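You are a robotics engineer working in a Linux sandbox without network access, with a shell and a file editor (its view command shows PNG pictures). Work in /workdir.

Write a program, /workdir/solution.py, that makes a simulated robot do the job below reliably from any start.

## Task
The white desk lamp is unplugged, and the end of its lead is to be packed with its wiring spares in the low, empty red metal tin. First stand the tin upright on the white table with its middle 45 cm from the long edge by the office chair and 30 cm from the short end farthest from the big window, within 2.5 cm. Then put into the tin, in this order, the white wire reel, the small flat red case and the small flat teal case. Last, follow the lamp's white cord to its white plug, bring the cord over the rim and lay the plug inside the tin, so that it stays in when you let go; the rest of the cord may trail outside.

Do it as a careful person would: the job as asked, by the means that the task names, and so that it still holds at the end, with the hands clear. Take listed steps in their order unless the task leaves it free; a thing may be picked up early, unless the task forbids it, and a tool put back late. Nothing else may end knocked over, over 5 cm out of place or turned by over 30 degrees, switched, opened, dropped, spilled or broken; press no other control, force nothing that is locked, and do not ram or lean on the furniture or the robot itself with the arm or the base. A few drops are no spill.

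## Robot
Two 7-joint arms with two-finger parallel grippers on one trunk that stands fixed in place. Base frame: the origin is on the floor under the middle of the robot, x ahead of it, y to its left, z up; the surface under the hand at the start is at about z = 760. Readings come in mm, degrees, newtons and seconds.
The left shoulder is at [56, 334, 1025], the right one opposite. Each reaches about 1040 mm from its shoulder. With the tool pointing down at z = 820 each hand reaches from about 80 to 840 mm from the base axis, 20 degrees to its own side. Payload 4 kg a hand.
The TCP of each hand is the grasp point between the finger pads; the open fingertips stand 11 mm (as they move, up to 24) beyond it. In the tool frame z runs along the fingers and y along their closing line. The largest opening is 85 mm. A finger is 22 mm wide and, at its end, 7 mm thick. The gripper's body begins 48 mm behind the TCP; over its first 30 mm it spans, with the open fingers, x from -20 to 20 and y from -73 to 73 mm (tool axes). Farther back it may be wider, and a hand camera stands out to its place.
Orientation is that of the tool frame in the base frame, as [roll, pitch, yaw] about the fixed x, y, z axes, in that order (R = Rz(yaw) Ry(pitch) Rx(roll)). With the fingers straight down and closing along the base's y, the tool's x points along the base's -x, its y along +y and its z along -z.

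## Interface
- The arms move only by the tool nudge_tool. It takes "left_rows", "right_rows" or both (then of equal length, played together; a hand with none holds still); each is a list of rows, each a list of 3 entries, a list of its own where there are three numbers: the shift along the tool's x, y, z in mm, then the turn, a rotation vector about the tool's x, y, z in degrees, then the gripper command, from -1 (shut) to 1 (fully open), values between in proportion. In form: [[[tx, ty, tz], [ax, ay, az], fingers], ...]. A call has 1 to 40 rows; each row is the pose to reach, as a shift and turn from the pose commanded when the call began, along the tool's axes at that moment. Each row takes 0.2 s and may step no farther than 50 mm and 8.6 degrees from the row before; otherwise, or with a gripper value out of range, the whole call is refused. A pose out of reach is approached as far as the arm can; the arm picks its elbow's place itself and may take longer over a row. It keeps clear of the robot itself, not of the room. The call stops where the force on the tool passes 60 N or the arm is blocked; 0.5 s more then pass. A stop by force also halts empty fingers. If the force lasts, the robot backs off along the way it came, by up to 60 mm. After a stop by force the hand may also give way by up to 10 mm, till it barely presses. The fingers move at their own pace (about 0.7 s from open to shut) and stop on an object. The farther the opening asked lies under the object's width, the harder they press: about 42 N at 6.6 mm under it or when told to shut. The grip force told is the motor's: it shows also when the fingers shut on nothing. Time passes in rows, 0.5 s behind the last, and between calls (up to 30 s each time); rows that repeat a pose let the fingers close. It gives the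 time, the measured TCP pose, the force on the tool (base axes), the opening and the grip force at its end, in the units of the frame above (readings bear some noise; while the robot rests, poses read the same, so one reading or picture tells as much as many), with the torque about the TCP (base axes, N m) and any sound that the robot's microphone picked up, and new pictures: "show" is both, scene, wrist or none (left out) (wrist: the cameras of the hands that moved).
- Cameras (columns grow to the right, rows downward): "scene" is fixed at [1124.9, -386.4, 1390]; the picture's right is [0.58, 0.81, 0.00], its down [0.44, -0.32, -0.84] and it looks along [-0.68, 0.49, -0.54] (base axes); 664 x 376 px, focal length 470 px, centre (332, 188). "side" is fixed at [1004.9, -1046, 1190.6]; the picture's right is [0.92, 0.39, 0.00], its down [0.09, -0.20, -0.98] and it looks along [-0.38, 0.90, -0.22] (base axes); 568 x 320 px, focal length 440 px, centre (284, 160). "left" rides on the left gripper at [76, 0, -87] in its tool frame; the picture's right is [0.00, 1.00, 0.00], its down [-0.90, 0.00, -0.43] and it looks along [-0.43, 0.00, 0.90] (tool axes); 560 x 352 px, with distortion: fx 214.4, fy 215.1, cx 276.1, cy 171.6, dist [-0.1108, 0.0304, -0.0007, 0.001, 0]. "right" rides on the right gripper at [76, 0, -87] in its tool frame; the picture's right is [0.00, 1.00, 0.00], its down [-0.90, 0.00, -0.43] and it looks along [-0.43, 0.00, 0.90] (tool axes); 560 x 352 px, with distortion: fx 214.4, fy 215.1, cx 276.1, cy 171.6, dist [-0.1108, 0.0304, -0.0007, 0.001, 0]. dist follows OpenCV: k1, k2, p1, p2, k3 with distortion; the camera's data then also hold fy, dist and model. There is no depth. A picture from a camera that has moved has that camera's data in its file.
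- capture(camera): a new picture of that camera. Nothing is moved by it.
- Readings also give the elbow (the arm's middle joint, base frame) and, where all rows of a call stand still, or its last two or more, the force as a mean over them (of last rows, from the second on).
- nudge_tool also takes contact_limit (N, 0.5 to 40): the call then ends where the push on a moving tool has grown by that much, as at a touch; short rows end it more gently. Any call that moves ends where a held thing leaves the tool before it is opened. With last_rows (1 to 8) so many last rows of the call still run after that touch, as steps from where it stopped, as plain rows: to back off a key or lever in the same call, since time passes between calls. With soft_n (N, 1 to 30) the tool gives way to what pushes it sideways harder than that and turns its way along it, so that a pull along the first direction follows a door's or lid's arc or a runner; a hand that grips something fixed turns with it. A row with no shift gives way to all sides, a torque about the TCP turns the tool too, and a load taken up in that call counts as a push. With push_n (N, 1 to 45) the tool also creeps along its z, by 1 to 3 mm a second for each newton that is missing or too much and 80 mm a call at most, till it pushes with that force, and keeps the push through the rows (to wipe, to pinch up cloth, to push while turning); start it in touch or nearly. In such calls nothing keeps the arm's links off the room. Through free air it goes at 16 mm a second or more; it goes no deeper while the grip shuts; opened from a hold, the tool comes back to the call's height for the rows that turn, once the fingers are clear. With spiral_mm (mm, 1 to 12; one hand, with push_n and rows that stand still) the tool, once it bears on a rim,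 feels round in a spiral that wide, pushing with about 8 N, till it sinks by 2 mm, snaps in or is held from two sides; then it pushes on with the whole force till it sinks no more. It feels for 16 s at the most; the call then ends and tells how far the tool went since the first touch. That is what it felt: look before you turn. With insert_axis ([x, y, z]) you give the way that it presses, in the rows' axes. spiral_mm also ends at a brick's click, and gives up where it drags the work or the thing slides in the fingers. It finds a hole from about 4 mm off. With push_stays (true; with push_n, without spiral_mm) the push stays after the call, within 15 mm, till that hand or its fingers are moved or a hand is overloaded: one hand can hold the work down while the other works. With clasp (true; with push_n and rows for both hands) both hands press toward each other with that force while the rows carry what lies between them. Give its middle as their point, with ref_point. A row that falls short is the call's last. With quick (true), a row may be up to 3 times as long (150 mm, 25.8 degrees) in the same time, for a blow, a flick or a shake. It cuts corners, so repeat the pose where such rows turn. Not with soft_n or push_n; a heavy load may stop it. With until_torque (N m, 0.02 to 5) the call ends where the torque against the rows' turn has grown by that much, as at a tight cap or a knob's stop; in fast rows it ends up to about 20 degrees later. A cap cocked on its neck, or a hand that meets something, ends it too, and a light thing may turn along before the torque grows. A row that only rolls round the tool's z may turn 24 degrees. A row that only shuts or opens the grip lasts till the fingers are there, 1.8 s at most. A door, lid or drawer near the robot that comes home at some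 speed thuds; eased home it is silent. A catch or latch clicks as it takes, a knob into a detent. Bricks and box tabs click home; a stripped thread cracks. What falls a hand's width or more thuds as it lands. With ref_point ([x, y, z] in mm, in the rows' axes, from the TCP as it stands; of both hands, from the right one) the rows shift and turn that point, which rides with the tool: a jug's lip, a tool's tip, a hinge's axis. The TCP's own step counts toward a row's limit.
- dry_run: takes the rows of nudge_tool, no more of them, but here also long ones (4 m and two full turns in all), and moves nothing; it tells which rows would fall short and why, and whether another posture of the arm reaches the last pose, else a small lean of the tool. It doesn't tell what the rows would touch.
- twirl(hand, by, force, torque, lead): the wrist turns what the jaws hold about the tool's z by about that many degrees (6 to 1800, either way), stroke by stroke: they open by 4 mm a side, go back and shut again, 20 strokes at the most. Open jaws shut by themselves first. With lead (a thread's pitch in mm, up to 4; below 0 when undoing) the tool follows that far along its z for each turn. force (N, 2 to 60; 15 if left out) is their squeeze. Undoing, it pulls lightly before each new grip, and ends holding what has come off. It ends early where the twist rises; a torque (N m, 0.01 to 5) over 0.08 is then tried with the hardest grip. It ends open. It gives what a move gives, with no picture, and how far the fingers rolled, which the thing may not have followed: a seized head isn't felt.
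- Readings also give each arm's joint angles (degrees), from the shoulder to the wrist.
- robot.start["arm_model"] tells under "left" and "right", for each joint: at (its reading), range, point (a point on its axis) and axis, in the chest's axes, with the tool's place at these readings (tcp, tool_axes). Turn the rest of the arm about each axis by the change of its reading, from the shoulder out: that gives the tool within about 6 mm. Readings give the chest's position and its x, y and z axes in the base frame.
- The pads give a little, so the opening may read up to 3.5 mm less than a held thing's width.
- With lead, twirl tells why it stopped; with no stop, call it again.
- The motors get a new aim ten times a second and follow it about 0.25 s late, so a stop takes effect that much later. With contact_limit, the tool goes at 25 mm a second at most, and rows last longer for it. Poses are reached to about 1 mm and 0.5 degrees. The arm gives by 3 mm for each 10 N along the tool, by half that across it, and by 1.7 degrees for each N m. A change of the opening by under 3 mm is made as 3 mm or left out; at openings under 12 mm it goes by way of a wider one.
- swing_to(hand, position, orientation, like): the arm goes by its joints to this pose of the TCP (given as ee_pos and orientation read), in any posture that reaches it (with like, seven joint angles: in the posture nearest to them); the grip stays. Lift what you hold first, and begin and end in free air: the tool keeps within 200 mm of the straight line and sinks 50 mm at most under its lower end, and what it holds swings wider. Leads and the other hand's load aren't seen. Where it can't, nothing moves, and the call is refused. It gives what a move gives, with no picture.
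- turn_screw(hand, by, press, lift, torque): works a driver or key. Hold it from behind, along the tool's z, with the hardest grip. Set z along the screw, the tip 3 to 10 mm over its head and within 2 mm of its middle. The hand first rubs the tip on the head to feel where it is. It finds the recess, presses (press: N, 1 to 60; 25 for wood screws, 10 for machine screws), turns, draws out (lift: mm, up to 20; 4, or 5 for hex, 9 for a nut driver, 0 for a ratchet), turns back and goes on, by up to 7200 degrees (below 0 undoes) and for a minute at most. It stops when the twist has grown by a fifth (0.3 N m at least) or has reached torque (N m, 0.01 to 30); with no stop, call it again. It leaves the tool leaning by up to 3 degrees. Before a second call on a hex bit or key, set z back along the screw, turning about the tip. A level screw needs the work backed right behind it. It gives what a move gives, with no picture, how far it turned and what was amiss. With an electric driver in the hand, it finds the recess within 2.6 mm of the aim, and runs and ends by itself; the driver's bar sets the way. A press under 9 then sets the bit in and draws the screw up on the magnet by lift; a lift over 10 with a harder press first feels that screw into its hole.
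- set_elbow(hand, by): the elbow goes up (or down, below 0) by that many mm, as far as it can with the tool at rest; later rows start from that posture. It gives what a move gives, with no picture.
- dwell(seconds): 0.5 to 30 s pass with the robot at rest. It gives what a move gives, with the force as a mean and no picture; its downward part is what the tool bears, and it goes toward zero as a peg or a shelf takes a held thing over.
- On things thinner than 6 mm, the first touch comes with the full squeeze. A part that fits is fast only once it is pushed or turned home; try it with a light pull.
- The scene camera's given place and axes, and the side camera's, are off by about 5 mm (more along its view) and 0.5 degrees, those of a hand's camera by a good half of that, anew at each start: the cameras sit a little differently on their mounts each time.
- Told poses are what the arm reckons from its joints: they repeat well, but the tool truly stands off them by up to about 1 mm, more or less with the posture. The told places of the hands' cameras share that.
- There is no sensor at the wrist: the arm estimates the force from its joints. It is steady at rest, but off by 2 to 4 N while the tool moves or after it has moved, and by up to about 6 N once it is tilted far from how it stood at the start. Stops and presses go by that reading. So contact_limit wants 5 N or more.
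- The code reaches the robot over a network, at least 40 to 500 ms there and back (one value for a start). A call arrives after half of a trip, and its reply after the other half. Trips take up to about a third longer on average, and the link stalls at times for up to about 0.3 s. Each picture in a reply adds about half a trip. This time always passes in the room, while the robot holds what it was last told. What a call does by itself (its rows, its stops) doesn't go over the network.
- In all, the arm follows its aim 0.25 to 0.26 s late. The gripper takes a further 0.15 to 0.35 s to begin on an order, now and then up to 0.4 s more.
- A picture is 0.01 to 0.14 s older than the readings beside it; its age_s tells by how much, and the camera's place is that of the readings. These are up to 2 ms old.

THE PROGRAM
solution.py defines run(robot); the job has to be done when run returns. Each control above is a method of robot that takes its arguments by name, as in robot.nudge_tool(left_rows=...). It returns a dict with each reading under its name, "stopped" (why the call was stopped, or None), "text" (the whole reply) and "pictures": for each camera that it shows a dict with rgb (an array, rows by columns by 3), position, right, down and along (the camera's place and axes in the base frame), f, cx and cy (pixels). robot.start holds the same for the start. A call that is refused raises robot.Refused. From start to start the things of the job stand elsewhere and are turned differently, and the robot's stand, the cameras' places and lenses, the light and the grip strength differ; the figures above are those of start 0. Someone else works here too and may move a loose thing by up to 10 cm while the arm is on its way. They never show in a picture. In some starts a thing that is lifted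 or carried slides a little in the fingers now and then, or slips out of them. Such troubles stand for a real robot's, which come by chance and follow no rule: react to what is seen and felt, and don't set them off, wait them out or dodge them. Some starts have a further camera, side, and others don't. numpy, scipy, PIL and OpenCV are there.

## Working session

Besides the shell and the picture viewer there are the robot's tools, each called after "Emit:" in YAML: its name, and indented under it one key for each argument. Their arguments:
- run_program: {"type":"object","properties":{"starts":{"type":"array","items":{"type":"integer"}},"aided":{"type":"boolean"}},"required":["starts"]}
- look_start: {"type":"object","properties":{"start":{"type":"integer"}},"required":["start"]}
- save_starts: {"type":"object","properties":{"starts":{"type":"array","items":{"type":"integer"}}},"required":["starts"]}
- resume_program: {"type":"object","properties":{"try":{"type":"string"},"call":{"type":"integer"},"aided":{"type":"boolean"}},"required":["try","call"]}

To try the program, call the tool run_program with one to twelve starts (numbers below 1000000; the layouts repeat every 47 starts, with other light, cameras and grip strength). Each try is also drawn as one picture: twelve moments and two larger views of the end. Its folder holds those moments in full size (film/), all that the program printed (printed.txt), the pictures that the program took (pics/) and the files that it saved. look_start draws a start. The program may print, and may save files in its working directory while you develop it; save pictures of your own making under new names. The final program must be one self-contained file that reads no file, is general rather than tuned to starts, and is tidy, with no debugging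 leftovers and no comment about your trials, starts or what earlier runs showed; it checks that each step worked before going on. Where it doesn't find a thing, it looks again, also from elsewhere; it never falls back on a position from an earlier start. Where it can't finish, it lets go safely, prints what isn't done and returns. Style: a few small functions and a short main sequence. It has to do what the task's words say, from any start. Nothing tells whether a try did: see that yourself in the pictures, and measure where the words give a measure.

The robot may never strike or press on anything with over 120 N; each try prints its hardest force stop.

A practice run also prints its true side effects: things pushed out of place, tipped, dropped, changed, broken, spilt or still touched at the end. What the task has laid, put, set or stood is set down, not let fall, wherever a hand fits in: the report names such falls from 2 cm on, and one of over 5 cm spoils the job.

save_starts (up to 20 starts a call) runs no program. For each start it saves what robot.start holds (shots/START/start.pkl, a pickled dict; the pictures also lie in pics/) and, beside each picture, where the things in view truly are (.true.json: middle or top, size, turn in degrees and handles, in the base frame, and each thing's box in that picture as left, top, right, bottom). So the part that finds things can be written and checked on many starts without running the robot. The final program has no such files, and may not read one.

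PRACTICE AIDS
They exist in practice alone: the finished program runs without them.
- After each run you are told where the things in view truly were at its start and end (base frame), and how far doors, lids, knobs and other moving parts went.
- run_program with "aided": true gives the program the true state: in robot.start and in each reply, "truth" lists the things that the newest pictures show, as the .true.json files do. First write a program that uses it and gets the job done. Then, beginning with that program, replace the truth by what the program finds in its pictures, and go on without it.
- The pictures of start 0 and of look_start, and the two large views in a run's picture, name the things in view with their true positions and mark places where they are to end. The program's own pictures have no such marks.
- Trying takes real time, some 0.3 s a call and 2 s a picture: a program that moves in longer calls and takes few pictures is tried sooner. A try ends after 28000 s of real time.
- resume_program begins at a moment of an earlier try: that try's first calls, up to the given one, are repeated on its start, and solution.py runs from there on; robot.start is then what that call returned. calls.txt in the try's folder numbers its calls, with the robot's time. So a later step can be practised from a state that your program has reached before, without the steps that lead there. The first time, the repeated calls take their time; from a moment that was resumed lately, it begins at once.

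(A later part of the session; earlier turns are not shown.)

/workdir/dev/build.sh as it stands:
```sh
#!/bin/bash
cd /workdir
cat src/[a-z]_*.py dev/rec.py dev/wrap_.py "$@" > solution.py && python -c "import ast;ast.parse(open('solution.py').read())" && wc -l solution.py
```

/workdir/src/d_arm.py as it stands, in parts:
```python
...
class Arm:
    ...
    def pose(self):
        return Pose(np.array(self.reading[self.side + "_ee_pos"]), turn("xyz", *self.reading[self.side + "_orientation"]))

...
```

View /workdir/tmp/a.png

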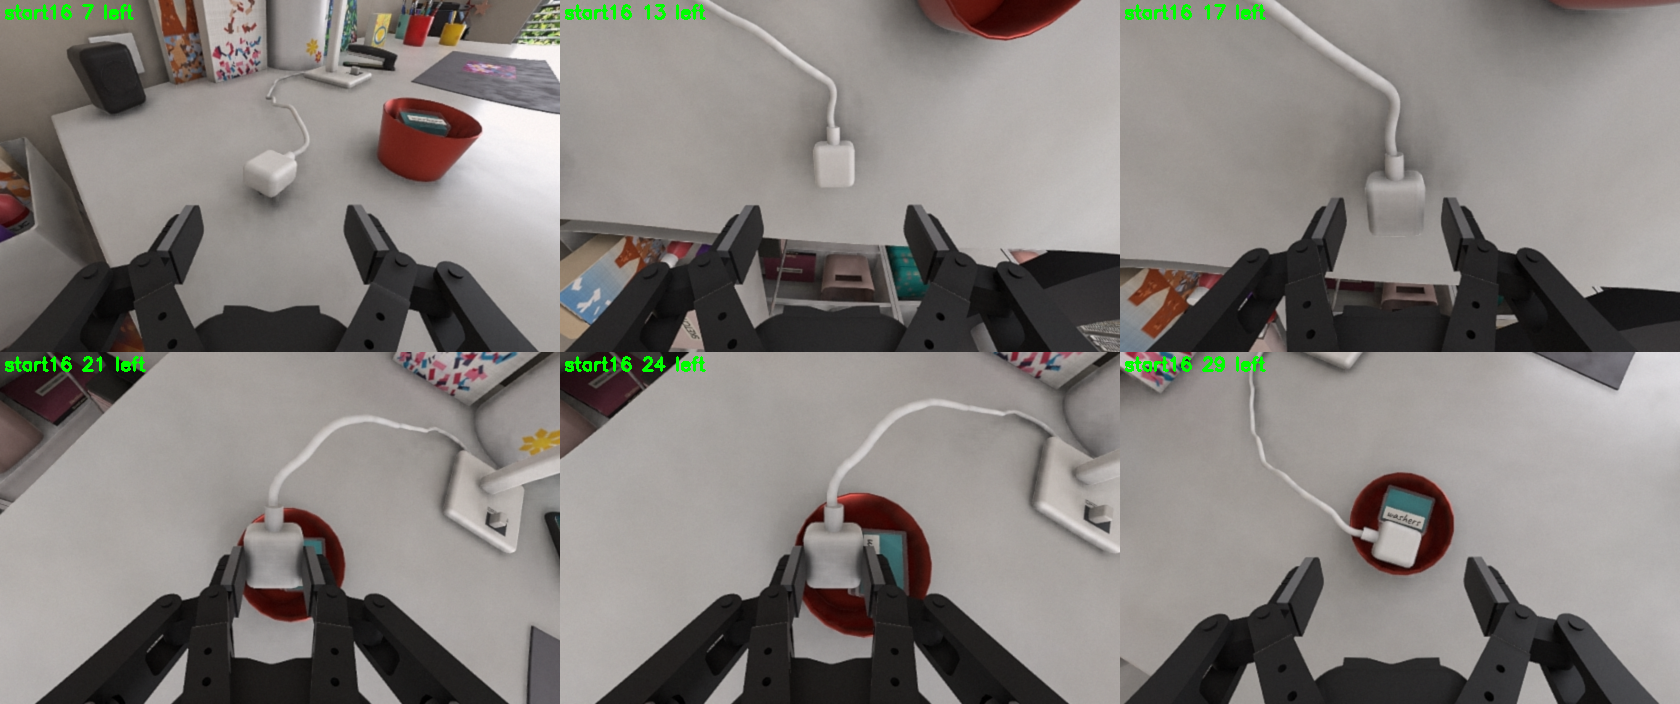

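```bash
cd /workdir && dev/build.sh
```

```text
1125 solution.py
```

Emit:
run_program:
  starts: [0,2,3,19]
  aided: true

```text
start 0: the program ran to its end; ended at 240 s after 153 calls; force stops 0; side effects: none; picture: runs/006_start0/film.png
truly, at the start (base frame, mm): scrap tin middle [631.0, 145.0, 790.0], turned 52.0 degrees; art table top top [1082.0, -403.0, 760.0], turned -45.0 degrees; wire reel middle [684.0, 42.0, 770.0], turned -140.0 degrees; clip case middle [596.0, -146.0, 767.0], turned -53.0 degrees; washer case middle [544.0, -192.0, 767.0], turned 102.0 degrees; desk lamp plug middle [845.0, 105.0, 780.0], turned 176.0 degrees; thread spool middle [714.0, -318.0, 782.0], turned -45.0 degrees
truly, at the end (base frame, mm): scrap tin middle [754.0, 143.0, 790.0], turned 55.0 degrees; wire reel middle [765.0, 139.0, 774.0], turned -164.0 degrees; clip case middle [765.0, 138.0, 791.0], turned -113.0 degrees; washer case middle [768.0, 137.0, 805.0], turned 67.0 degrees; desk lamp plug middle [845.0, 105.0, 780.0], turned 176.0 degrees
truly, parts that move: desk lamp head turns from 0 (shut) to 70 (open) degrees: -0 at the start, -0 to -0 on the way, -0 at the end; desk lamp switch slides from 0 (shut) to 16 (open) mm: 0 at the start, 0 to 0 on the way, 0 at the end
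Trouble in standing the tin at its place: the tin left the fingers.
Trouble in laying the plug into the tin: the hand can't get at the plug.
Trouble in laying the plug into the tin: the hand can't get at the plug.
Trouble in laying the plug into the tin: the hand can't get at the plug.
Trouble in laying the plug into the tin: the hand can't get at the plug.
Trouble in laying the plug into the tin: the hand can't get at the plug.
Trouble in laying the plug into the tin: the hand can't get at the plug.
Trouble in laying the plug into the tin: the hand can't get at the plug.
Trouble in laying the plug into the tin: the hand can't get at the plug.
Trouble in laying the plug into the tin: the hand can't get at the plug.
Not done: laying the plug into the tin, and what follows it.

start 2: the program crashed; ended at 61 s after 33 calls; force stops 0; side effects: none; picture: runs/006_start2/film.png
truly, at the start (base frame, mm): scrap tin middle [583.0, 146.0, 790.0], turned 31.0 degrees; art table top top [1082.0, -474.0, 760.0], turned -45.0 degrees; wire reel middle [469.0, 66.0, 770.0], turned -166.0 degrees; clip case middle [375.0, -50.0, 767.0], turned -121.0 degrees; washer case middle [674.0, -226.0, 767.0], turned -140.0 degrees; desk lamp plug middle [970.0, 456.0, 781.0], turned 50.0 degrees
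truly, at the end (base frame, mm): scrap tin middle [745.0, 72.0, 790.0], turned 31.0 degrees; wire reel middle [478.0, 70.0, 770.0], turned -174.0 degrees; clip case middle [375.0, -50.0, 767.0], turned -121.0 degrees; washer case middle [674.0, -226.0, 767.0], turned -140.0 degrees; desk lamp plug middle [970.0, 456.0, 781.0], turned 50.0 degrees; thread spool middle [714.0, -389.0, 782.0], turned -45.0 degrees
truly, parts that move: desk lamp head turns from 0 (shut) to 70 (open) degrees: -0 at the start, -0 to -0 on the way, -0 at the end; desk lamp switch slides from 0 (shut) to 16 (open) mm: 0 at the start, 0 to 0 on the way, 0 at the end
7, in work
    step[1](bench)
    ~~~~~~~^^^^^^^
  File "solution.py", line 1039, in <lambda>
    return f"putting the {name} into the tin", lambda bench: pack(bench, name)
                                                             ~~~~^^^^^^^^^^^^^
  File "solution.py", line 1105, in g
    try: r = f(*a, **k)
             ~^^^^^^^^^
  File "solution.py", line 964, in pack
    take(bench, name, plan)
    ~~~~^^^^^^^^^^^^^^^^^^^
  File "solution.py", line 741, in take
    arm.move(shifted(arm.pose, 30 * UP), step=10)
    ~~~~~~~~^^^^^^^^^^^^^^^^^^^^^^^^^^^^^^^^^^^^^
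  File "solution.py", line 474, in move
    raise Trouble(f"the {self.side} arm was stopped: {stopped}")
<run_path>.Trouble: the left arm was stopped: stopped in row 4 (left hand): the held thing left the tool; the commanded pose is now the measured one

During handling of the above exception, another exception occurred:

Traceback (most recent call last):
  File "solution.py", line 1123, in run
    try: RESUME(robot) if RESUME else _run(robot)
                                      ~~~~^^^^^^^
  File "solution.py", line 1048, in run
    work(robot, bench)
    ~~~~^^^^^^^^^^^^^^
  File "solution.py", line 1061, in work
    recover(bench)
    ~~~~~~~^^^^^^^
  File "solution.py", line 1105, in g
    try: r = f(*a, **k)
             ~^^^^^^^^^
  File "solution.py", line 1026, in recover
    set_down(bench, arm, targets[(marks - [cost for _, cost in targets]).argmax()][0])
    ~~~~~~~~^^^^^^^^^^^^^^^^^^^^^^^^^^^^^^^^^^^^^^^^^^^^^^^^^^^^^^^^^^^^^^^^^^^^^^^^^^
  File "solution.py", line 752, in set_down
    bench.travel(arm, shifted(pose, 25 * UP))
    ~~~~~~~~~~~~^^^^^^^^^^^^^^^^^^^^^^^^^^^^^
  File "solution.py", line 609, in travel
    arm.move(*[pose for pose in way[:-1] if np.linalg.norm(pose.p - start.p) * np.linalg.norm(pose.p - goal.p) > 1], goal)
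    ~~~~~~~~^^^^^^^^^^^^^^^^^^^^^^^^^^^^^^^^^^^^^^^^^^^^^^^^^^^^^^^^^^^^^^^^^^^^^^^^^^^^^^^^^^^^^^^^^^^^^^^^^^^^^^^^^^^^^^
  File "solution.py", line 472, in move
    stopped = self.follow(goals, step)
  File "solution.py", line 465, in follow
    stopped = self.play(poses[first:first + 40], **options)
  File "solution.py", line 459, in play
    raise Trouble(f"the {name} left the fingers")
<run_path>.Trouble: the reel left the fingers

start 3: the program ran to its end; ended at 754 s after 398 calls; force stops 0; side effects: none; picture: runs/006_start3/film.png
truly, at the start (base frame, mm): scrap tin middle [440.0, 113.0, 790.0], turned -40.0 degrees; art table top top [1117.0, -438.0, 760.0], turned -45.0 degrees; wire reel middle [443.0, -111.0, 770.0], turned -12.0 degrees; clip case middle [375.0, -18.0, 767.0], turned 165.0 degrees; washer case middle [580.0, -28.0, 767.0], turned 122.0 degrees; desk lamp plug middle [1018.0, 499.0, 778.0], turned -80.0 degrees
truly, at the end (base frame, mm): scrap tin middle [789.0, 108.0, 790.0], turned -28.0 degrees; wire reel middle [801.0, 102.0, 774.0], turned 3.0 degrees; clip case middle [800.0, 103.0, 791.0], turned -117.0 degrees; washer case middle [802.0, 102.0, 805.0], turned 65.0 degrees; desk lamp plug middle [838.0, 309.0, 776.0], turned -36.0 degrees
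truly, parts that move: desk lamp head turns from 0 (shut) to 70 (open) degrees: -0 at the start, -0 to -0 on the way, -0 at the end; desk lamp switch slides from 0 (shut) to 16 (open) mm: 0 at the start, 0 to 0 on the way, 0 at the end; stapler arm turns from 0 (shut) to 9 (open) degrees: -0 at the start, -0 to -0 on the way, -0 at the end
Trouble in laying the plug into the tin: the plug isn't as it was last seen.
Trouble in laying the plug into the tin: the plug is not to be seen.
Trouble in laying the plug into the tin: the hand can't get at the plug.
Trouble in laying the plug into the tin: the plug isn't as it was last seen.
Trouble in laying the plug into the tin: the hand can't get at the plug.
Trouble in laying the plug into the tin: the plug isn't as it was last seen.
Trouble in laying the plug into the tin: the hand can't get at the plug.
Trouble in laying the plug into the tin: the hand can't get at the plug.
Trouble in laying the plug into the tin: the hand can't get at the plug.
Trouble in laying the plug into the tin: the hand can't get at the plug.
Not done: laying the plug into the tin, and what follows it.

start 19: the program crashed; ended at 331 s after 209 calls; force stops 0; side effects: none; picture: runs/006_start19/film.png
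truly, at the start (base frame, mm): scrap tin middle [543.0, 238.0, 790.0], turned -49.0 degrees; wire reel middle [496.0, -66.0, 770.0], turned 28.0 degrees; clip case middle [726.0, -4.0, 767.0], turned -5.0 degrees; washer case middle [874.0, -212.0, 767.0], turned -5.0 degrees; desk lamp plug middle [737.0, 81.0, 781.0], turned 123.0 degrees
truly, at the end (base frame, mm): scrap tin middle [823.0, 138.0, 790.0], turned -49.0 degrees; wire reel middle [835.0, 132.0, 774.0], turned 35.0 degrees; clip case middle [834.0, 133.0, 791.0], turned -112.0 degrees; washer case middle [837.0, 132.0, 805.0], turned 68.0 degrees; desk lamp plug middle [725.0, 352.0, 781.0], turned 74.0 degrees; desk lamp cord middle [963.0, 272.0, 768.0]; acrylic paint bottle middle [742.0, 629.0, 713.0], turned -58.0 degrees; acrylic paint bottle middle [785.0, 658.0, 713.0], turned -74.0 degrees; small speaker middle [1011.0, 601.0, 815.0], turned -35.0 degrees; acrylic paint bottle middle [711.0, 654.0, 713.0], turned -58.0 degrees; desk lamp switch middle [1133.0, 112.0, 784.0], slid to 0.0 (shut 0.0, open 16.0); desk lamp middle [1153.0, 145.0, 980.0], turned -45.0 degrees; desk lamp head middle [1049.0, 93.0, 1062.0], turned to -0.0 degrees (shut 0.0, open 70.0); acrylic paint bottle middle [679.0, 679.0, 713.0], turned -11.0 degrees; box canvas middle [1195.0, 389.0, 860.0], turned -45.0 degrees
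truly, parts that move: desk lamp head turns from 0 (shut) to 70 (open) degrees: -0 at the start, -0 to -0 on the way, -0 at the end; desk lamp switch slides from 0 (shut) to 16 (open) mm: 0 at the start, 0 to 0 on the way, 0 at the end; stapler arm turns from 0 (shut) to 9 (open) degrees: -0 at the start, -0 to -0 on the way, -0 at the end
he left arm was stopped: stopped in row 4 (left hand): the held thing left the tool; the commanded pose is now the measured one.
Traceback (most recent call last):
  File "solution.py", line 1057, in work
    step[1](bench)
    ~~~~~~~^^^^^^^
  File "solution.py", line 1105, in g
    try: r = f(*a, **k)
             ~^^^^^^^^^
  File "solution.py", line 1001, in lay_plug
    take(bench, "plug", plan)
    ~~~~^^^^^^^^^^^^^^^^^^^^^
  File "solution.py", line 741, in take
    arm.move(shifted(arm.pose, 30 * UP), step=10)
    ~~~~~~~~^^^^^^^^^^^^^^^^^^^^^^^^^^^^^^^^^^^^^
  File "solution.py", line 474, in move
    raise Trouble(f"the {self.side} arm was stopped: {stopped}")
<run_path>.Trouble: the left arm was stopped: stopped in row 4 (left hand): the held thing left the tool; the commanded pose is now the measured one

During handling of the above exception, another exception occurred:

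Traceback (most recent call last):
  File "solution.py", line 1123, in run
    try: RESUME(robot) if RESUME else _run(robot)
                                      ~~~~^^^^^^^
  File "solution.py", line 1048, in run
    work(robot, bench)
    ~~~~^^^^^^^^^^^^^^
  File "solution.py", line 1061, in work
    recover(bench)
    ~~~~~~~^^^^^^^
  File "solution.py", line 1105, in g
    try: r = f(*a, **k)
             ~^^^^^^^^^
  File "solution.py", line 1026, in recover
    set_down(bench, arm, targets[(marks - [cost for _, cost in targets]).argmax()][0])
    ~~~~~~~~^^^^^^^^^^^^^^^^^^^^^^^^^^^^^^^^^^^^^^^^^^^^^^^^^^^^^^^^^^^^^^^^^^^^^^^^^^
  File "solution.py", line 752, in set_down
    bench.travel(arm, shifted(pose, 25 * UP))
    ~~~~~~~~~~~~^^^^^^^^^^^^^^^^^^^^^^^^^^^^^
  File "solution.py", line 609, in travel
    arm.move(*[pose for pose in way[:-1] if np.linalg.norm(pose.p - start.p) * np.linalg.norm(pose.p - goal.p) > 1], goal)
    ~~~~~~~~^^^^^^^^^^^^^^^^^^^^^^^^^^^^^^^^^^^^^^^^^^^^^^^^^^^^^^^^^^^^^^^^^^^^^^^^^^^^^^^^^^^^^^^^^^^^^^^^^^^^^^^^^^^^^^
  File "solution.py", line 472, in move
    stopped = self.follow(goals, step)
  File "solution.py", line 465, in follow
    stopped = self.play(poses[first:first + 40], **options)
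  File "solution.py", line 459, in play
    raise Trouble(f"the {name} left the fingers")
<run_path>.Trouble: the plug left the fingers
```

```bash
cd /workdir; cat > dev/n.sh <<'E'
#!/bin/bash
# compact notes: n.sh run from to
sed -e 's/_run_module_as_main>_run_code>//; s/_run>//; s/g>//g; s/>follow//; s/; the commanded pose.*//; s/the force on the tool changed by as much as was asked/touch/' /workdir/runs/$1/notes.txt | grep -v ' pic ' | sed -n "${2:-1},${3:-999}p" | cut -c1-215
E
chmod +x dev/n.sh; dev/n.sh 006_start0 1 130
```

```text
1 survey>swing_home r t 7.0 [339.5, -440.0, 1099.8] [179.8, -15.0, 0.0] F [0.6, 0.2, -0.7] w 85.2 0.1 [-8, -13, 16, 109, -2, 69, 24]  
2 survey>swing_home l t 15.0 [430.1, 259.6, 1080.1] [-179.8, -15.1, 0.0] F [-0.1, -0.9, -0.9] w 85.2 0.0 [-8, -1, -21, 103, 4, 63, -14]  
3 survey>search>look_at>travel>move l t 17.1 [425.8, 109.0, 1072.4] [179.8, -43.3, -31.0] F [-0.9, -0.7, 1.4] w 85.2 0.1 [6, -9, -20, 125, -16, 20, 16]  
   fit tin 3 107 [631.6 144.8] err [ 0.6 -0.2] -0.0
   fit reel 8 100 [684.9  41.7] err [ 0.9 -0.3] 0.0
   fit red case 2 83 [ 595.9 -145. ] err [-0.1  1. ] -1.4
   fit teal case 1 77 [ 543.8 -189.5] err [-0.2  2.5] 1.4
5 survey>cord_views>look_at>travel>move l t 21.4 [811.5, 405.0, 938.6] [-179.9, -53.4, 5.1] F [1.9, 0.0, -0.9] w 85.2 0.0 [-18, 44, -20, 92, -50, -12, 60]  
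7 survey>cord_views>look_at>travel>move l t 24.5 [646.8, 236.9, 996.5] [180.0, -47.7, -9.4] F [0.2, 0.1, 0.1] w 85.2 0.1 [-1, 20, -12, 114, -65, -4, 68]  
>> stand_tin
9 stand_tin>look_at>travel>move l t 27.3 [664.4, 166.8, 909.7] [179.7, -45.7, -15.0] F [0.2, -0.3, 0.3] w 85.2 0.1 [-5, 36, -28, 112, -50, -18, 58]  
bare [0.9] 0.2
>> plan_move tin
   plan ('left', 34, 0.0, [300.0, 450.0, 0.0])
11 stand_tin>take>travel>move l t 30.3 [623.5, 207.3, 881.0] [170.6, -14.9, -12.6] F [-1.5, 0.6, -0.6] w 85.2 0.0 [26, 39, 31, 91, -43, 49, 39]  
   fit tin 1 117 [633.3 145.5] err [2.3 0.5] -0.0
13 work>stand_tin>take>grip l t 32.2 [623.8, 207.2, 880.8] [170.6, -14.9, -12.6] F [-1.3, 0.8, -0.5] w 34.0 0.1 [26, 39, 31, 91, -43, 49, 39]  
14 work>stand_tin>take>move l t 33.0 [631.4, 204.0, 860.1] [170.9, -14.6, -12.6] F [-0.5, -0.8, -0.4] w 34.0 0.1 [25, 41, 30, 90, -44, 47, 39]  
15 work>stand_tin>take>feel l t 35.4 [639.6, 193.6, 818.3] [170.7, -15.0, -12.6] F [-1.5, -0.4, 1.7] w 34.0 0.2 [24, 46, 28, 91, -48, 43, 42]  
   fit tin 1 116 [633.2 145. ] err [2.2 0. ] -0.0
17 work>stand_tin>take>grip l t 37.3 [639.6, 193.8, 818.3] [170.7, -15.0, -12.6] F [-1.5, -0.3, 1.3] w 6.0 40.0 [24, 46, 28, 91, -48, 43, 42]  
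18 work>stand_tin>take>move l t 38.7 [639.8, 193.7, 849.2] [170.7, -15.0, -12.6] F [-1.7, 0.4, -0.8] w 6.0 41.2 [25, 43, 30, 89, -45, 46, 39]  
19 stand_tin>set_down>travel>move l t 40.6 [680.1, 208.6, 904.5] [170.7, -14.6, -12.6] F [0.3, -0.5, 1.1] w 0.0 33.7 [23, 44, 33, 76, -41, 58, 34] stopped in row 6 (left hand): the held thing left the tool
TROUBLE the tin left the fingers
>> recover
>> stand_tin
20 stand_tin>look_at>travel>move l t 43.2 [663.9, 167.8, 908.1] [179.8, -45.5, -15.2] F [-0.7, -1.0, 1.3] w 85.2 0.0 [-6, 36, -29, 112, -51, -18, 59]  
bare [0.9] 0.2
>> plan_move tin
22 where>search>look_at>travel>move l t 47.4 [428.0, 108.9, 1071.6] [-179.8, -43.8, -31.3] F [-1.9, -1.2, 0.6] w 85.2 0.0 [51, -10, 17, 127, 13, 19, -12]  
   fit tin 3 107 [639.4 211.4] err [1.4 0.4] -0.0
   plan ('left', 34, 0.0, [300.0, 450.0, 0.0])
24 stand_tin>take>travel>move l t 50.2 [601.3, 160.4, 880.4] [-170.6, -14.3, -17.5] F [-0.1, -0.2, 0.3] w 85.2 0.0 [39, 37, 26, 93, -8, 39, 2]  
   fit tin 1 118 [640.  210.5] err [ 2.  -0.5] -0.0
26 work>stand_tin>take>grip l t 52.3 [600.7, 160.8, 880.2] [-170.6, -14.4, -17.6] F [0.4, -0.8, -0.4] w 34.4 0.1 [39, 37, 26, 93, -8, 39, 2]  
27 work>stand_tin>take>move l t 53.1 [609.1, 161.3, 859.5] [-170.8, -14.9, -17.5] F [1.7, -0.7, -0.5] w 34.4 0.1 [38, 39, 24, 93, -9, 36, 2]  
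28 work>stand_tin>take>feel l t 55.5 [621.4, 165.3, 819.4] [-170.8, -14.9, -17.5] F [-0.8, 0.3, -0.1] w 34.4 0.0 [35, 44, 22, 93, -10, 32, 4]  
   fit tin 1 118 [640.  209.9] err [ 2.  -1.1] -0.0
30 work>stand_tin>take>grip l t 57.4 [621.3, 165.2, 819.5] [-170.8, -14.9, -17.5] F [-0.9, 0.1, -0.1] w 5.5 40.0 [35, 44, 22, 93, -10, 32, 4]  
31 work>stand_tin>take>move l t 58.8 [621.9, 165.5, 849.4] [-170.8, -14.9, -17.5] F [-0.1, -0.7, -0.2] w 5.5 39.5 [36, 41, 23, 91, -9, 36, 3]  
32 stand_tin>set_down>travel>move l t 61.2 [729.6, 98.9, 843.9] [-170.8, -15.1, -17.2] F [1.0, -0.3, -0.6] w 5.2 39.7 [34, 56, 24, 59, -11, 53, -1]  
33 work>stand_tin>set_down>feel l t 63.2 [729.4, 99.8, 819.4] [-170.6, -14.5, -17.2] F [-0.1, -0.7, 1.0] w 5.2 39.6 [33, 58, 23, 60, -11, 51, -1] stopped in row 6 (left hand): touch
34 work>stand_tin>set_down>let_go>grip l t 64.7 [729.4, 99.8, 819.3] [-170.6, -14.4, -17.2] F [0.1, -0.8, 0.7] w 22.8 0.0 [33, 58, 23, 60, -11, 51, -1]  
35 stand_tin>set_down>let_go>move l t 66.5 [713.2, 94.9, 872.3] [-170.6, -14.5, -17.2] F [-0.4, -0.7, -2.2] w 22.8 0.1 [35, 53, 24, 61, -10, 55, -2]  
>> check_tin
36 check_tin>look_at>travel>move l t 68.2 [700.0, 157.3, 901.9] [-179.5, -35.6, -15.7] F [-1.4, 0.7, -0.3] w 85.2 0.1 [20, 36, 8, 96, -21, 13, 19]  
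   fit tin 1 118 [747.3 144.7] err [1.3 0.7] -0.0
   in tin: reel [-16, -118, 10] t0 red case [-23, -326, 7] t0 teal case [-52, -389, 7] t0 plug [106, 3, 20] t21 tin-goal [-1.9 -0.5] tilt 0
>> pack reel
>> plan_move reel
   plan ('left', 70, 1.0, [312.0, 455.0, 4.0])
38 pack>take>travel>move l t 70.2 [665.5, 42.0, 852.8] [180.0, -11.1, 0.1] F [-1.0, -0.7, -0.5] w 85.2 0.1 [40, 53, 27, 63, -20, 58, -16]  
   fit reel 1 112 [685.4  41.7] err [ 1.4 -0.3] 0.0
40 work>pack>take>grip l t 71.9 [665.4, 42.2, 853.1] [179.9, -11.0, 0.0] F [-0.9, -0.3, 0.6] w 70.3 0.0 [40, 53, 27, 63, -20, 58, -15]  
41 pack>take>move l t 72.7 [670.7, 41.2, 831.1] [179.9, -11.0, 0.0] F [-0.8, 0.5, -0.8] w 70.3 0.2 [39, 55, 26, 63, -20, 56, -15]  
42 pack>take>feel l t 75.2 [678.6, 42.0, 787.5] [179.9, -11.0, 0.0] F [-0.2, 0.0, -0.8] w 70.3 0.0 [38, 59, 25, 63, -21, 52, -15]  
   fit reel 1 103 [685.2  41.5] err [ 1.2 -0.5] 0.0
44 work>pack>take>grip l t 77.3 [678.5, 41.9, 788.0] [179.9, -11.0, 0.0] F [-0.1, 0.2, -0.6] w 47.5 41.0 [38, 59, 25, 63, -21, 52, -15]  
45 pack>take>move l t 78.7 [678.3, 42.1, 817.9] [179.9, -11.0, 0.0] F [-0.7, 0.1, -1.0] w 47.5 41.2 [38, 57, 25, 62, -20, 55, -15]  
46 pack>travel>move l t 81.8 [750.5, 142.8, 868.3] [180.0, -10.7, -23.4] F [-0.2, -0.8, 0.4] w 47.5 41.1 [21, 58, 18, 48, -19, 66, 17]  
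   fit tin 1 118 [748.2 144.1] err [2.2 0.1] -0.0
48 work>pack>move l t 82.8 [750.7, 142.6, 858.9] [179.8, -11.3, -23.4] F [-0.1, 0.5, -0.4] w 47.5 41.7 [21, 58, 18, 50, -19, 64, 18]  
49 work>pack>feel l t 86.8 [754.7, 141.3, 801.0] [-179.8, -11.1, -23.5] F [-1.0, -0.8, 0.6] w 47.5 41.8 [20, 62, 16, 51, -19, 58, 18] stopped in row 16 (left hand): touch
short 10.0
50 work>pack>move l t 87.8 [753.8, 142.1, 801.8] [-179.8, -11.1, -23.4] F [-0.4, -1.1, -0.7] w 47.5 42.3 [20, 62, 16, 52, -19, 58, 18]  
51 work>pack>let_go>grip l t 89.0 [754.1, 141.9, 802.3] [-179.7, -10.7, -23.5] F [-1.0, -1.0, 0.4] w 53.2 0.1 [20, 62, 17, 51, -19, 59, 18]  
52 pack>let_go>move l t 90.8 [744.9, 145.4, 856.1] [-179.7, -10.7, -23.5] F [-0.9, 0.5, 0.3] w 53.5 0.0 [21, 57, 17, 51, -18, 63, 18]  
>> check_tin
53 check_tin>look_at>travel>move l t 92.9 [700.4, 157.5, 902.7] [179.6, -35.8, -14.9] F [-1.5, -0.9, 0.2] w 85.2 0.0 [28, 37, 20, 96, -46, 17, 41]  
   fit tin 1 118 [748.8 144.9] err [ 0.8 -0.1] -0.0
   in tin: reel [12, 0, 14] t0 red case [-24, -327, 7] t0 teal case [-54, -390, 7] t0 plug [105, 2, 20] t21 tin-goal [0.1 0.5] tilt 0
shows reel 100.0 100.0
>> pack red case
>> plan_move red case
   plan ('left', 72, 1.0, [315.0, 457.0, 24.0])
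55 pack>take>travel>move l t 97.5 [575.6, -158.6, 848.5] [-179.7, -10.9, 35.4] F [-0.2, 0.4, -1.7] w 85.2 0.1 [59, 72, 57, 29, -42, 88, -71]  
   fit red case 1 95 [ 597.  -145.5] err [1.  0.5] -0.2
57 work>pack>take>grip l t 99.9 [575.6, -158.8, 847.4] [-179.7, -10.9, 35.4] F [0.5, -0.5, -2.0] w 72.5 0.0 [59, 72, 57, 29, -42, 88, -71]  
58 pack>take>move l t 100.7 [582.2, -156.5, 826.8] [-180.0, -11.0, 36.7] F [-0.7, 0.0, -0.9] w 72.5 0.1 [59, 73, 56, 30, -43, 86, -72]  
59 pack>take>feel l t 103.2 [587.9, -151.4, 784.5] [-179.9, -11.0, 36.7] F [-0.9, -1.7, -0.3] w 72.5 0.1 [59, 76, 58, 32, -45, 82, -70]  
   fit red case 1 88 [ 596.8 -145.5] err [0.8 0.5] -0.5
61 work>pack>take>grip l t 105.5 [588.0, -151.7, 785.1] [-180.0, -11.0, 36.7] F [-0.8, -1.3, -0.4] w 49.9 41.4 [59, 76, 58, 32, -45, 82, -70]  
62 pack>take>move l t 106.9 [587.8, -151.7, 814.7] [-180.0, -11.1, 36.8] F [0.1, -1.1, -1.2] w 49.9 41.7 [59, 74, 58, 31, -44, 85, -70]  
63 pack>travel>move l t 111.0 [747.5, 145.5, 865.4] [-180.0, -11.1, -23.5] F [-0.7, -1.3, -1.1] w 49.9 41.1 [28, 60, 40, 51, -40, 69, 27]  
   fit tin 1 118 [749.8 145.1] err [1.8 0.1] -0.0
65 work>pack>move l t 112.2 [749.3, 145.7, 855.6] [-179.9, -11.1, -23.0] F [-1.3, -0.9, -0.8] w 49.9 41.1 [28, 60, 40, 51, -40, 68, 27]  
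66 work>pack>feel l t 115.2 [753.8, 143.1, 808.9] [-179.9, -11.1, -23.5] F [-1.4, -0.6, 3.3] w 49.9 41.8 [28, 64, 38, 52, -40, 63, 28]  
short 1.7
67 work>pack>move l t 116.0 [753.7, 143.1, 809.0] [-179.9, -11.1, -23.5] F [-0.8, -0.8, 2.0] w 49.9 42.1 [28, 64, 38, 52, -40, 63, 28]  
68 work>pack>let_go>grip l t 117.6 [753.5, 143.2, 808.7] [-179.9, -11.0, -23.5] F [-1.0, -0.8, 1.1] w 54.4 0.0 [28, 64, 38, 52, -40, 63, 28]  
69 pack>let_go>move l t 119.5 [744.3, 146.9, 863.5] [-179.9, -11.1, -23.5] F [-1.2, -1.8, -0.5] w 54.4 0.0 [29, 59, 40, 52, -40, 68, 28]  
>> check_tin
70 check_tin>look_at>travel>move l t 121.0 [701.7, 158.9, 901.6] [180.0, -35.5, -15.3] F [-1.9, 0.0, 1.4] w 85.2 0.1 [35, 39, 32, 96, -61, 22, 52]  
   fit tin 1 119 [752.  145.5] err [1.  0.5] -0.0
   in tin: reel [12, 0, 14] t0 red case [12, -1, 31] t0 teal case [-56, -391, 7] t0 plug [102, 1, 20] t21 tin-goal [3.1 0.5] tilt 0
shows red case 100.0 68.8
>> pack teal case
>> plan_move teal case
   plan ('left', 72, 1.0, [320.0, 461.0, 38.0])
72 pack>take>travel>move l t 124.4 [520.9, -195.0, 849.0] [-179.7, -11.2, 13.6] F [-0.7, -0.5, -0.3] w 85.2 0.1 [70, 68, 58, 44, -44, 79, -48]  
   fit teal case 1 87 [ 545. -191.] err [1. 1.] -0.1
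74 work>pack>take>grip l t 126.1 [520.7, -195.2, 849.2] [-179.9, -11.0, 13.5] F [-0.7, -0.9, -0.7] w 72.5 0.1 [70, 68, 58, 44, -44, 79, -48]  
75 pack>take>move l t 127.1 [526.4, -195.0, 827.1] [179.8, -10.6, 11.9] F [-1.6, 0.0, -1.2] w 72.5 0.0 [69, 69, 57, 45, -44, 76, -45]  
76 pack>take>feel l t 129.5 [535.2, -192.9, 784.8] [-179.8, -10.9, 11.8] F [0.7, -1.0, 0.0] w 72.5 0.1 [68, 73, 57, 45, -46, 73, -45]  
   fit teal case 1 86 [ 545.2 -190.9] err [1.2 1.1] 0.1
78 work>pack>take>grip l t 131.9 [534.7, -193.4, 785.1] [-179.8, -10.9, 11.8] F [0.1, -1.1, 0.5] w 49.9 41.5 [69, 73, 57, 46, -46, 73, -45]  
79 pack>take>move l t 133.3 [534.8, -193.0, 815.6] [-179.8, -10.9, 11.8] F [-0.5, -0.4, -1.6] w 49.9 41.2 [68, 70, 57, 44, -45, 76, -45]  
80 pack>travel>move l t 137.0 [752.2, 145.4, 868.1] [-179.8, -11.4, -23.6] F [0.0, -1.5, 1.3] w 49.9 41.8 [23, 58, 26, 49, -26, 66, 21]  
   fit tin 1 114 [752.2 144.8] err [ 1.2 -0.2] -0.0
82 work>pack>move l t 138.2 [749.9, 145.2, 853.1] [179.9, -10.8, -23.2] F [-0.8, -0.6, 0.3] w 49.9 41.2 [23, 59, 25, 50, -26, 65, 21]  
83 work>pack>feel l t 140.6 [759.7, 141.1, 823.3] [180.0, -10.9, -23.2] F [-1.0, -0.3, 3.0] w 49.9 42.0 [23, 62, 25, 48, -27, 63, 21]  
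short 2.1
84 work>pack>move l t 141.4 [759.8, 141.1, 823.3] [180.0, -10.8, -23.2] F [-0.7, -0.4, 2.6] w 49.9 41.9 [23, 62, 25, 48, -27, 63, 21]  
85 work>pack>let_go>grip l t 142.8 [759.8, 141.1, 822.2] [180.0, -10.8, -23.2] F [0.1, -1.0, -0.3] w 55.6 0.0 [23, 62, 25, 48, -27, 63, 21]  
86 pack>let_go>move l t 144.6 [750.7, 145.6, 876.4] [180.0, -10.9, -23.2] F [-0.4, -0.7, -0.4] w 55.6 0.1 [23, 58, 27, 48, -27, 68, 21]  
>> check_tin
87 check_tin>look_at>travel>move l t 146.6 [704.0, 158.1, 902.0] [-180.0, -35.9, -15.4] F [0.7, -1.2, 0.2] w 85.2 0.1 [32, 38, 27, 96, -57, 20, 49]  
   fit tin 1 116 [755.3 144.4] err [1.3 1.4] -0.0
   in tin: reel [12, 1, 14] t0 red case [12, 0, 31] t0 teal case [15, 0, 45] t0 plug [99, 1, 20] t21 tin-goal [ 6.1 -1.5] tilt 0
shows teal case 100.0 50.0
>> lay_plug
>> find_plug
89 find_plucord_views>look_at>travel>move l t 149.4 [810.2, 408.3, 938.3] [-179.9, -53.1, 5.6] F [0.0, 0.1, 0.8] w 85.2 0.0 [-20, 44, -22, 91, -56, -13, 66]  
91 find_plucord_views>look_at>travel>move l t 152.6 [648.3, 234.9, 995.7] [-179.6, -47.6, -9.9] F [0.5, -0.2, 0.6] w 85.2 0.0 [-1, 20, -13, 114, -71, -5, 74]  
>> inspect_plug
93 inspect_plulook_at>travel>move l t 158.1 [908.3, 510.7, 824.6] [179.9, -75.4, 34.1] F [0.6, -1.6, 0.4] w 85.2 0.1 [-12, 76, -22, 67, -39, -54, 42]  
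95 inspect_plulook_at>travel>move l t 160.5 [926.8, 502.9, 843.6] [180.0, -65.7, 44.2] F [2.5, -0.7, -1.2] w 85.2 0.1 [-7, 76, -27, 50, -68, -54, 69]  
97 inspect_plulook_at>travel>move l t 163.3 [906.7, 548.0, 935.3] [179.6, -45.4, 14.4] F [0.7, -0.1, -0.5] w 85.2 0.1 [-33, 69, -61, 49, -101, -43, 145]  
   plug [178.1 952.6  20.4] boot 158.8 pitch 45.5 roll 0.7 up 0.7 score 99.3 err [170.8 486.2  -6.2]
>> inspect_plug
```

```bash
cd /workdir && dev/n.sh 006_start2 | tail -12; echo; dev/n.sh 006_start3 | grep -E '^(>>|   plug|   plan|confirm|TROUBLE|   in tin|short|shows|bare)' | head -70; echo;  dev/n.sh 006_start19 | grep -E '^(>>|   plug|   plan|confirm|TROUBLE|   in tin|short|shows|bare)'
```

```text
   plan ('left', 70, 1.0, [312.0, 454.0, 4.0])
25 pack>take>travel>move l t 50.1 [455.6, 72.3, 852.7] [180.0, -11.2, -30.0] F [-1.5, -1.1, 1.2] w 85.3 0.0 [48, 30, 21, 110, -19, 32, 15]  
   fit reel 1 122 [471.3  63.5] err [ 2.3 -2.5] 0.0
27 work>pack>take>grip l t 51.9 [455.8, 72.2, 852.7] [180.0, -11.1, -30.0] F [-1.6, -1.0, 1.5] w 70.6 0.0 [48, 30, 21, 110, -19, 32, 15]  
28 pack>take>move l t 52.7 [458.0, 71.7, 829.3] [-179.9, -10.9, -30.0] F [-1.4, -3.6, -0.3] w 70.6 0.0 [47, 33, 19, 111, -21, 29, 16]  
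29 pack>take>feel l t 55.2 [465.7, 66.0, 789.4] [-179.9, -10.9, -30.0] F [-1.3, 0.3, 0.5] w 70.6 0.0 [44, 38, 16, 110, -23, 23, 18]  
   fit reel 1 110 [471.  64.] err [ 2. -2.] 0.0
31 work>pack>take>grip l t 57.5 [465.4, 66.3, 789.3] [-179.9, -10.9, -30.0] F [-1.3, 0.3, 0.7] w 47.9 39.8 [44, 38, 16, 110, -23, 23, 18]  
32 pack>take>move l t 59.1 [465.8, 67.0, 819.7] [-179.9, -10.9, -30.0] F [-2.3, -1.1, -1.6] w 36.7 0.0 [46, 34, 18, 109, -21, 28, 16] stopped in row 4 (left hand): the held thing left the tool
TROUBLE the left arm was stopped: stopped in row 4 (left hand): the held thing left the tool
>> recover
33 recover>set_down>travel>move l t 61.3 [555.2, -72.0, 814.2] [-180.0, -10.9, -69.5] F [-1.8, -2.4, -1.3] w 0.0 32.2 [38, 51, 4, 73, -12, 48, 41]  

>> stand_tin
bare [1.9] 0.6
>> plan_move tin
   plan ('left', 34, 0.0, [300.0, 450.0, 0.0])
>> check_tin
   in tin: reel [-210, -345, 10] t0 red case [-311, -290, 7] t0 teal case [-121, -211, 7] t0 plug [49, 452, 18] t43 tin-goal [-3.5  2.8] tilt 0
>> pack reel
>> plan_move reel
   plan ('left', 70, 1.0, [310.0, 456.0, 4.0])
short 10.2
>> check_tin
   in tin: reel [13, 1, 14] t0 red case [-312, -289, 7] t0 teal case [-123, -211, 7] t0 plug [48, 453, 18] t43 tin-goal [-2.5  1.8] tilt 0
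shows reel 100.0 100.0
>> pack red case
>> plan_move red case
   plan ('left', 72, 1.0, [312.0, 457.0, 24.0])
short 2.7
>> check_tin
   in tin: reel [13, 0, 14] t0 red case [12, 0, 31] t0 teal case [-128, -212, 7] t0 plug [43, 452, 18] t43 tin-goal [2.5 0.8] tilt 0
shows red case 100.0 62.5
>> pack teal case
>> plan_move teal case
   plan ('left', 72, 1.0, [320.0, 460.0, 38.0])
short 2.9
>> check_tin
   in tin: reel [13, 0, 14] t0 red case [12, 0, 31] t0 teal case [14, 0, 45] t0 plug [40, 451, 18] t43 tin-goal [ 5.5 -0.2] tilt 0
shows teal case 100.0 50.0
>> lay_plug
>> find_plug
>> inspect_plug
   plug [194.4 899.5  23.3] boot -130.7 pitch 42.3 roll 6.3 up 0.7 score 229.1 err [ 2.4 -0.2 -1.7]
>> plan_move plug
   plan None
>> fetch_plug
>> plan_move plug
   plan ('left', 56, 14.0, [164.0, 601.0, 23.0])
confirm_plug 2.3 [ 0.9 -0.1  0. ]
confirm_plug 2.0 [1.4 0.4 0. ]
>> inspect_plug
   plug [182.1 636.8  22.3] boot 69.6 pitch -41.2 roll 12.1 up -0.7 score 105.2 err [-1.4 19.6 13.2]
TROUBLE the plug isn't as it was last seen
>> recover
>> lay_plug
>> find_plug
>> inspect_plug
   plug [196.4 638.3  22.2] boot 100.4 pitch -42.0 roll 0.0 up 0.7 score 141.3 err [ 1.7  0.3 -0.8]
>> inspect_plug
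   plug [174.  917.4  31.6] boot 194.4 pitch 1.8 roll -0.0 up 1.0 score 108.1 err [186.6 219.    6.1]
>> inspect_plug
   plug [-20.7 859.3  30.7] boot -78.2 pitch -8.2 roll 1.7 up 1.0 score 136.2 err [  9.1 316.4   5.3]
>> inspect_plug
   plug [195.8 637.8  22.9] boot 100.0 pitch -41.5 roll 0.2 up 0.7 score 145.2 err [ 0.9  0.5 -0.2]
>> inspect_plug
   plug [574.5 754.6  19.5] boot 127.1 pitch 81.8 roll 0.2 up -0.1 score 108.3 err [ 353.4 -188.8    4.9]
>> inspect_plug
   plug [165.5 915.6  32.2] boot 213.0 pitch 5.0 roll -0.1 up 1.0 score 105.2 err [178.8 223.7   6.7]
>> inspect_plug
   plug [195.6 638.3  22.6] boot 99.8 pitch -42.1 roll 0.0 up 0.7 score 140.7 err [ 1.1  0.9 -0.5]
>> inspect_plug
   plug [-23.5 669.1  24.5] boot 111.5 pitch 31.8 roll -0.1 up 0.8 score 144.3 err [-126.3  187.4    0.4]
>> inspect_plug
   plug [ 51.4 922.5  34.3] boot 10.6 pitch -80.2 roll -0.1 up 0.2 score 99.3 err [ 96.  314.3  16.7]
TROUBLE the plug is not to be seen
>> recover
>> lay_plug
>> find_plug
>> inspect_plug
   plug [196.  638.1  22.5] boot 101.9 pitch -43.0 roll 0.1 up 0.7 score 137.6 err [ 1.4  0.3 -0.5]
>> inspect_plug
   plug [173.2 916.4  32.3] boot 189.6 pitch -3.7 roll -0.1 up 1.0 score 107.1 err [186.1 218.3   6.8]

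>> stand_tin
bare [20.7] 0.2
>> fetch_plug
>> find_plug
>> inspect_plug
   plug [617.4 274.5  22.7] boot -37.4 pitch -39.6 roll 0.0 up 0.8 score 97.8 err [ 176.4 -280.4   -5.6]
>> inspect_plug
   plug [196.7 935.8  27.9] boot 106.6 pitch -30.4 roll -0.0 up 0.9 score 107.8 err [347.7 473.9  -1.3]
>> inspect_plug
   plug [433.  678.9  25.7] boot -133.3 pitch -52.4 roll 1.2 up 0.6 score 99.3 err [341.7 129.3  -1.1]
>> inspect_plug
   plug [290.1 351.7  32. ] boot 77.1 pitch -1.2 roll 0.1 up 1.0 score 180.2 err [1.1 0.2 1.5]
>> plan_move plug
   plan ('left', 56, 0.4, [133.0, 586.0, 32.0])
confirm_plug 1.8 [ 0.9 -0.4  0. ]
confirm_plug 1.2 [-3.2 -2.2  0. ]
>> inspect_plug
   plug [138.3 560.2  28.9] boot 207.0 pitch 2.7 roll -0.1 up 1.0 score 68.9 err [ 53.9 -19.9  -1.5]
TROUBLE the plug isn't as it was last seen
>> recover
>> stand_tin
bare [0.6] 0.2
>> plan_move tin
   plan ('left', 34, 0.0, [300.0, 450.0, 0.0])
>> check_tin
   in tin: reel [-216, -313, 10] t0 red case [-26, -169, 7] t0 teal case [189, -306, 7] t0 plug [-163, 164, 21] t14 tin-goal [-1.1 -0.5] tilt 0
>> pack reel
>> plan_move reel
   plan ('left', 70, 1.0, [313.0, 455.0, 4.0])
TROUBLE the reel isn't as it was last seen
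>> recover
>> pack reel
>> plan_move reel
   plan ('left', 70, 1.0, [313.0, 455.0, 4.0])
TROUBLE the reel left the fingers
>> recover
>> pack reel
>> plan_move reel
   plan ('left', 70, 1.0, [313.0, 455.0, 4.0])
short 11.7
>> check_tin
   in tin: reel [13, -1, 14] t0 red case [-27, -170, 7] t0 teal case [188, -307, 7] t0 plug [-164, 163, 21] t14 tin-goal [-0.1 -0.5] tilt 0
shows reel 100.0 100.0
>> pack red case
>> plan_move red case
   plan None
>> fetch_near red case
>> plan_move red case
   plan ('left', 60, 1.0, [210.0, 210.0, 0.0])
>> plan_move red case
   plan ('left', 72, 1.0, [316.0, 457.0, 24.0])
TROUBLE the red case isn't as it was last seen
>> recover
>> pack red case
>> plan_move red case
   plan ('left', 72, 1.0, [316.0, 457.0, 24.0])
short 2.2
>> check_tin
   in tin: reel [13, -1, 14] t0 red case [13, 0, 31] t0 teal case [185, -306, 7] t0 plug [-167, 164, 21] t14 tin-goal [ 2.9 -2.5] tilt 0
shows red case 100.0 59.4
>> pack teal case
>> plan_move teal case
   plan None
>> fetch_near teal case
>> plan_move teal case
   plan ('right', 60, 1.0, [210.0, 210.0, 0.0])
>> plan_move teal case
   plan ('left', 72, 1.0, [322.0, 458.0, 38.0])
short 3.1
>> check_tin
   in tin: reel [13, -1, 14] t0 red case [12, 0, 31] t0 teal case [15, 0, 45] t0 plug [-173, 165, 21] t14 tin-goal [ 7.9 -5.5] tilt 0
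shows teal case 100.0 56.2
>> lay_plug
>> find_plug
>> inspect_plug
   plug [196.6 931.2  29.6] boot 104.8 pitch -28.1 roll 0.1 up 0.9 score 103.2 err [3.564e+02 1.961e+02 2.000e-01]
>> inspect_plug
   plug [ 60.8 954.5  28.8] boot 170.9 pitch -52.1 roll 0.1 up 0.6 score 109.3 err [283.9 306.6   1.9]
>> inspect_plug
   plug [623.2 319.1  25.2] boot 52.9 pitch -41.9 roll -0.0 up 0.7 score 57.1 err [ 218.7 -534.9   -2.8]
>> inspect_plug
   plug [ 88.8 536.1  30. ] boot 25.2 pitch -7.5 roll 0.1 up 1.0 score 215.0 err [ 1.2 -1.6 -0.4]
>> plan_move plug
   plan ('left', np.int64(60), 0.0, [290.0, 443.0, 60.0])
confirm_plug 2.3 [ 1.2 -1.5  0. ]
confirm_plug 1.7 [-0.2 -2.5  0. ]
TROUBLE the left arm was stopped: stopped in row 4 (left hand): the held thing left the tool
>> recover
```

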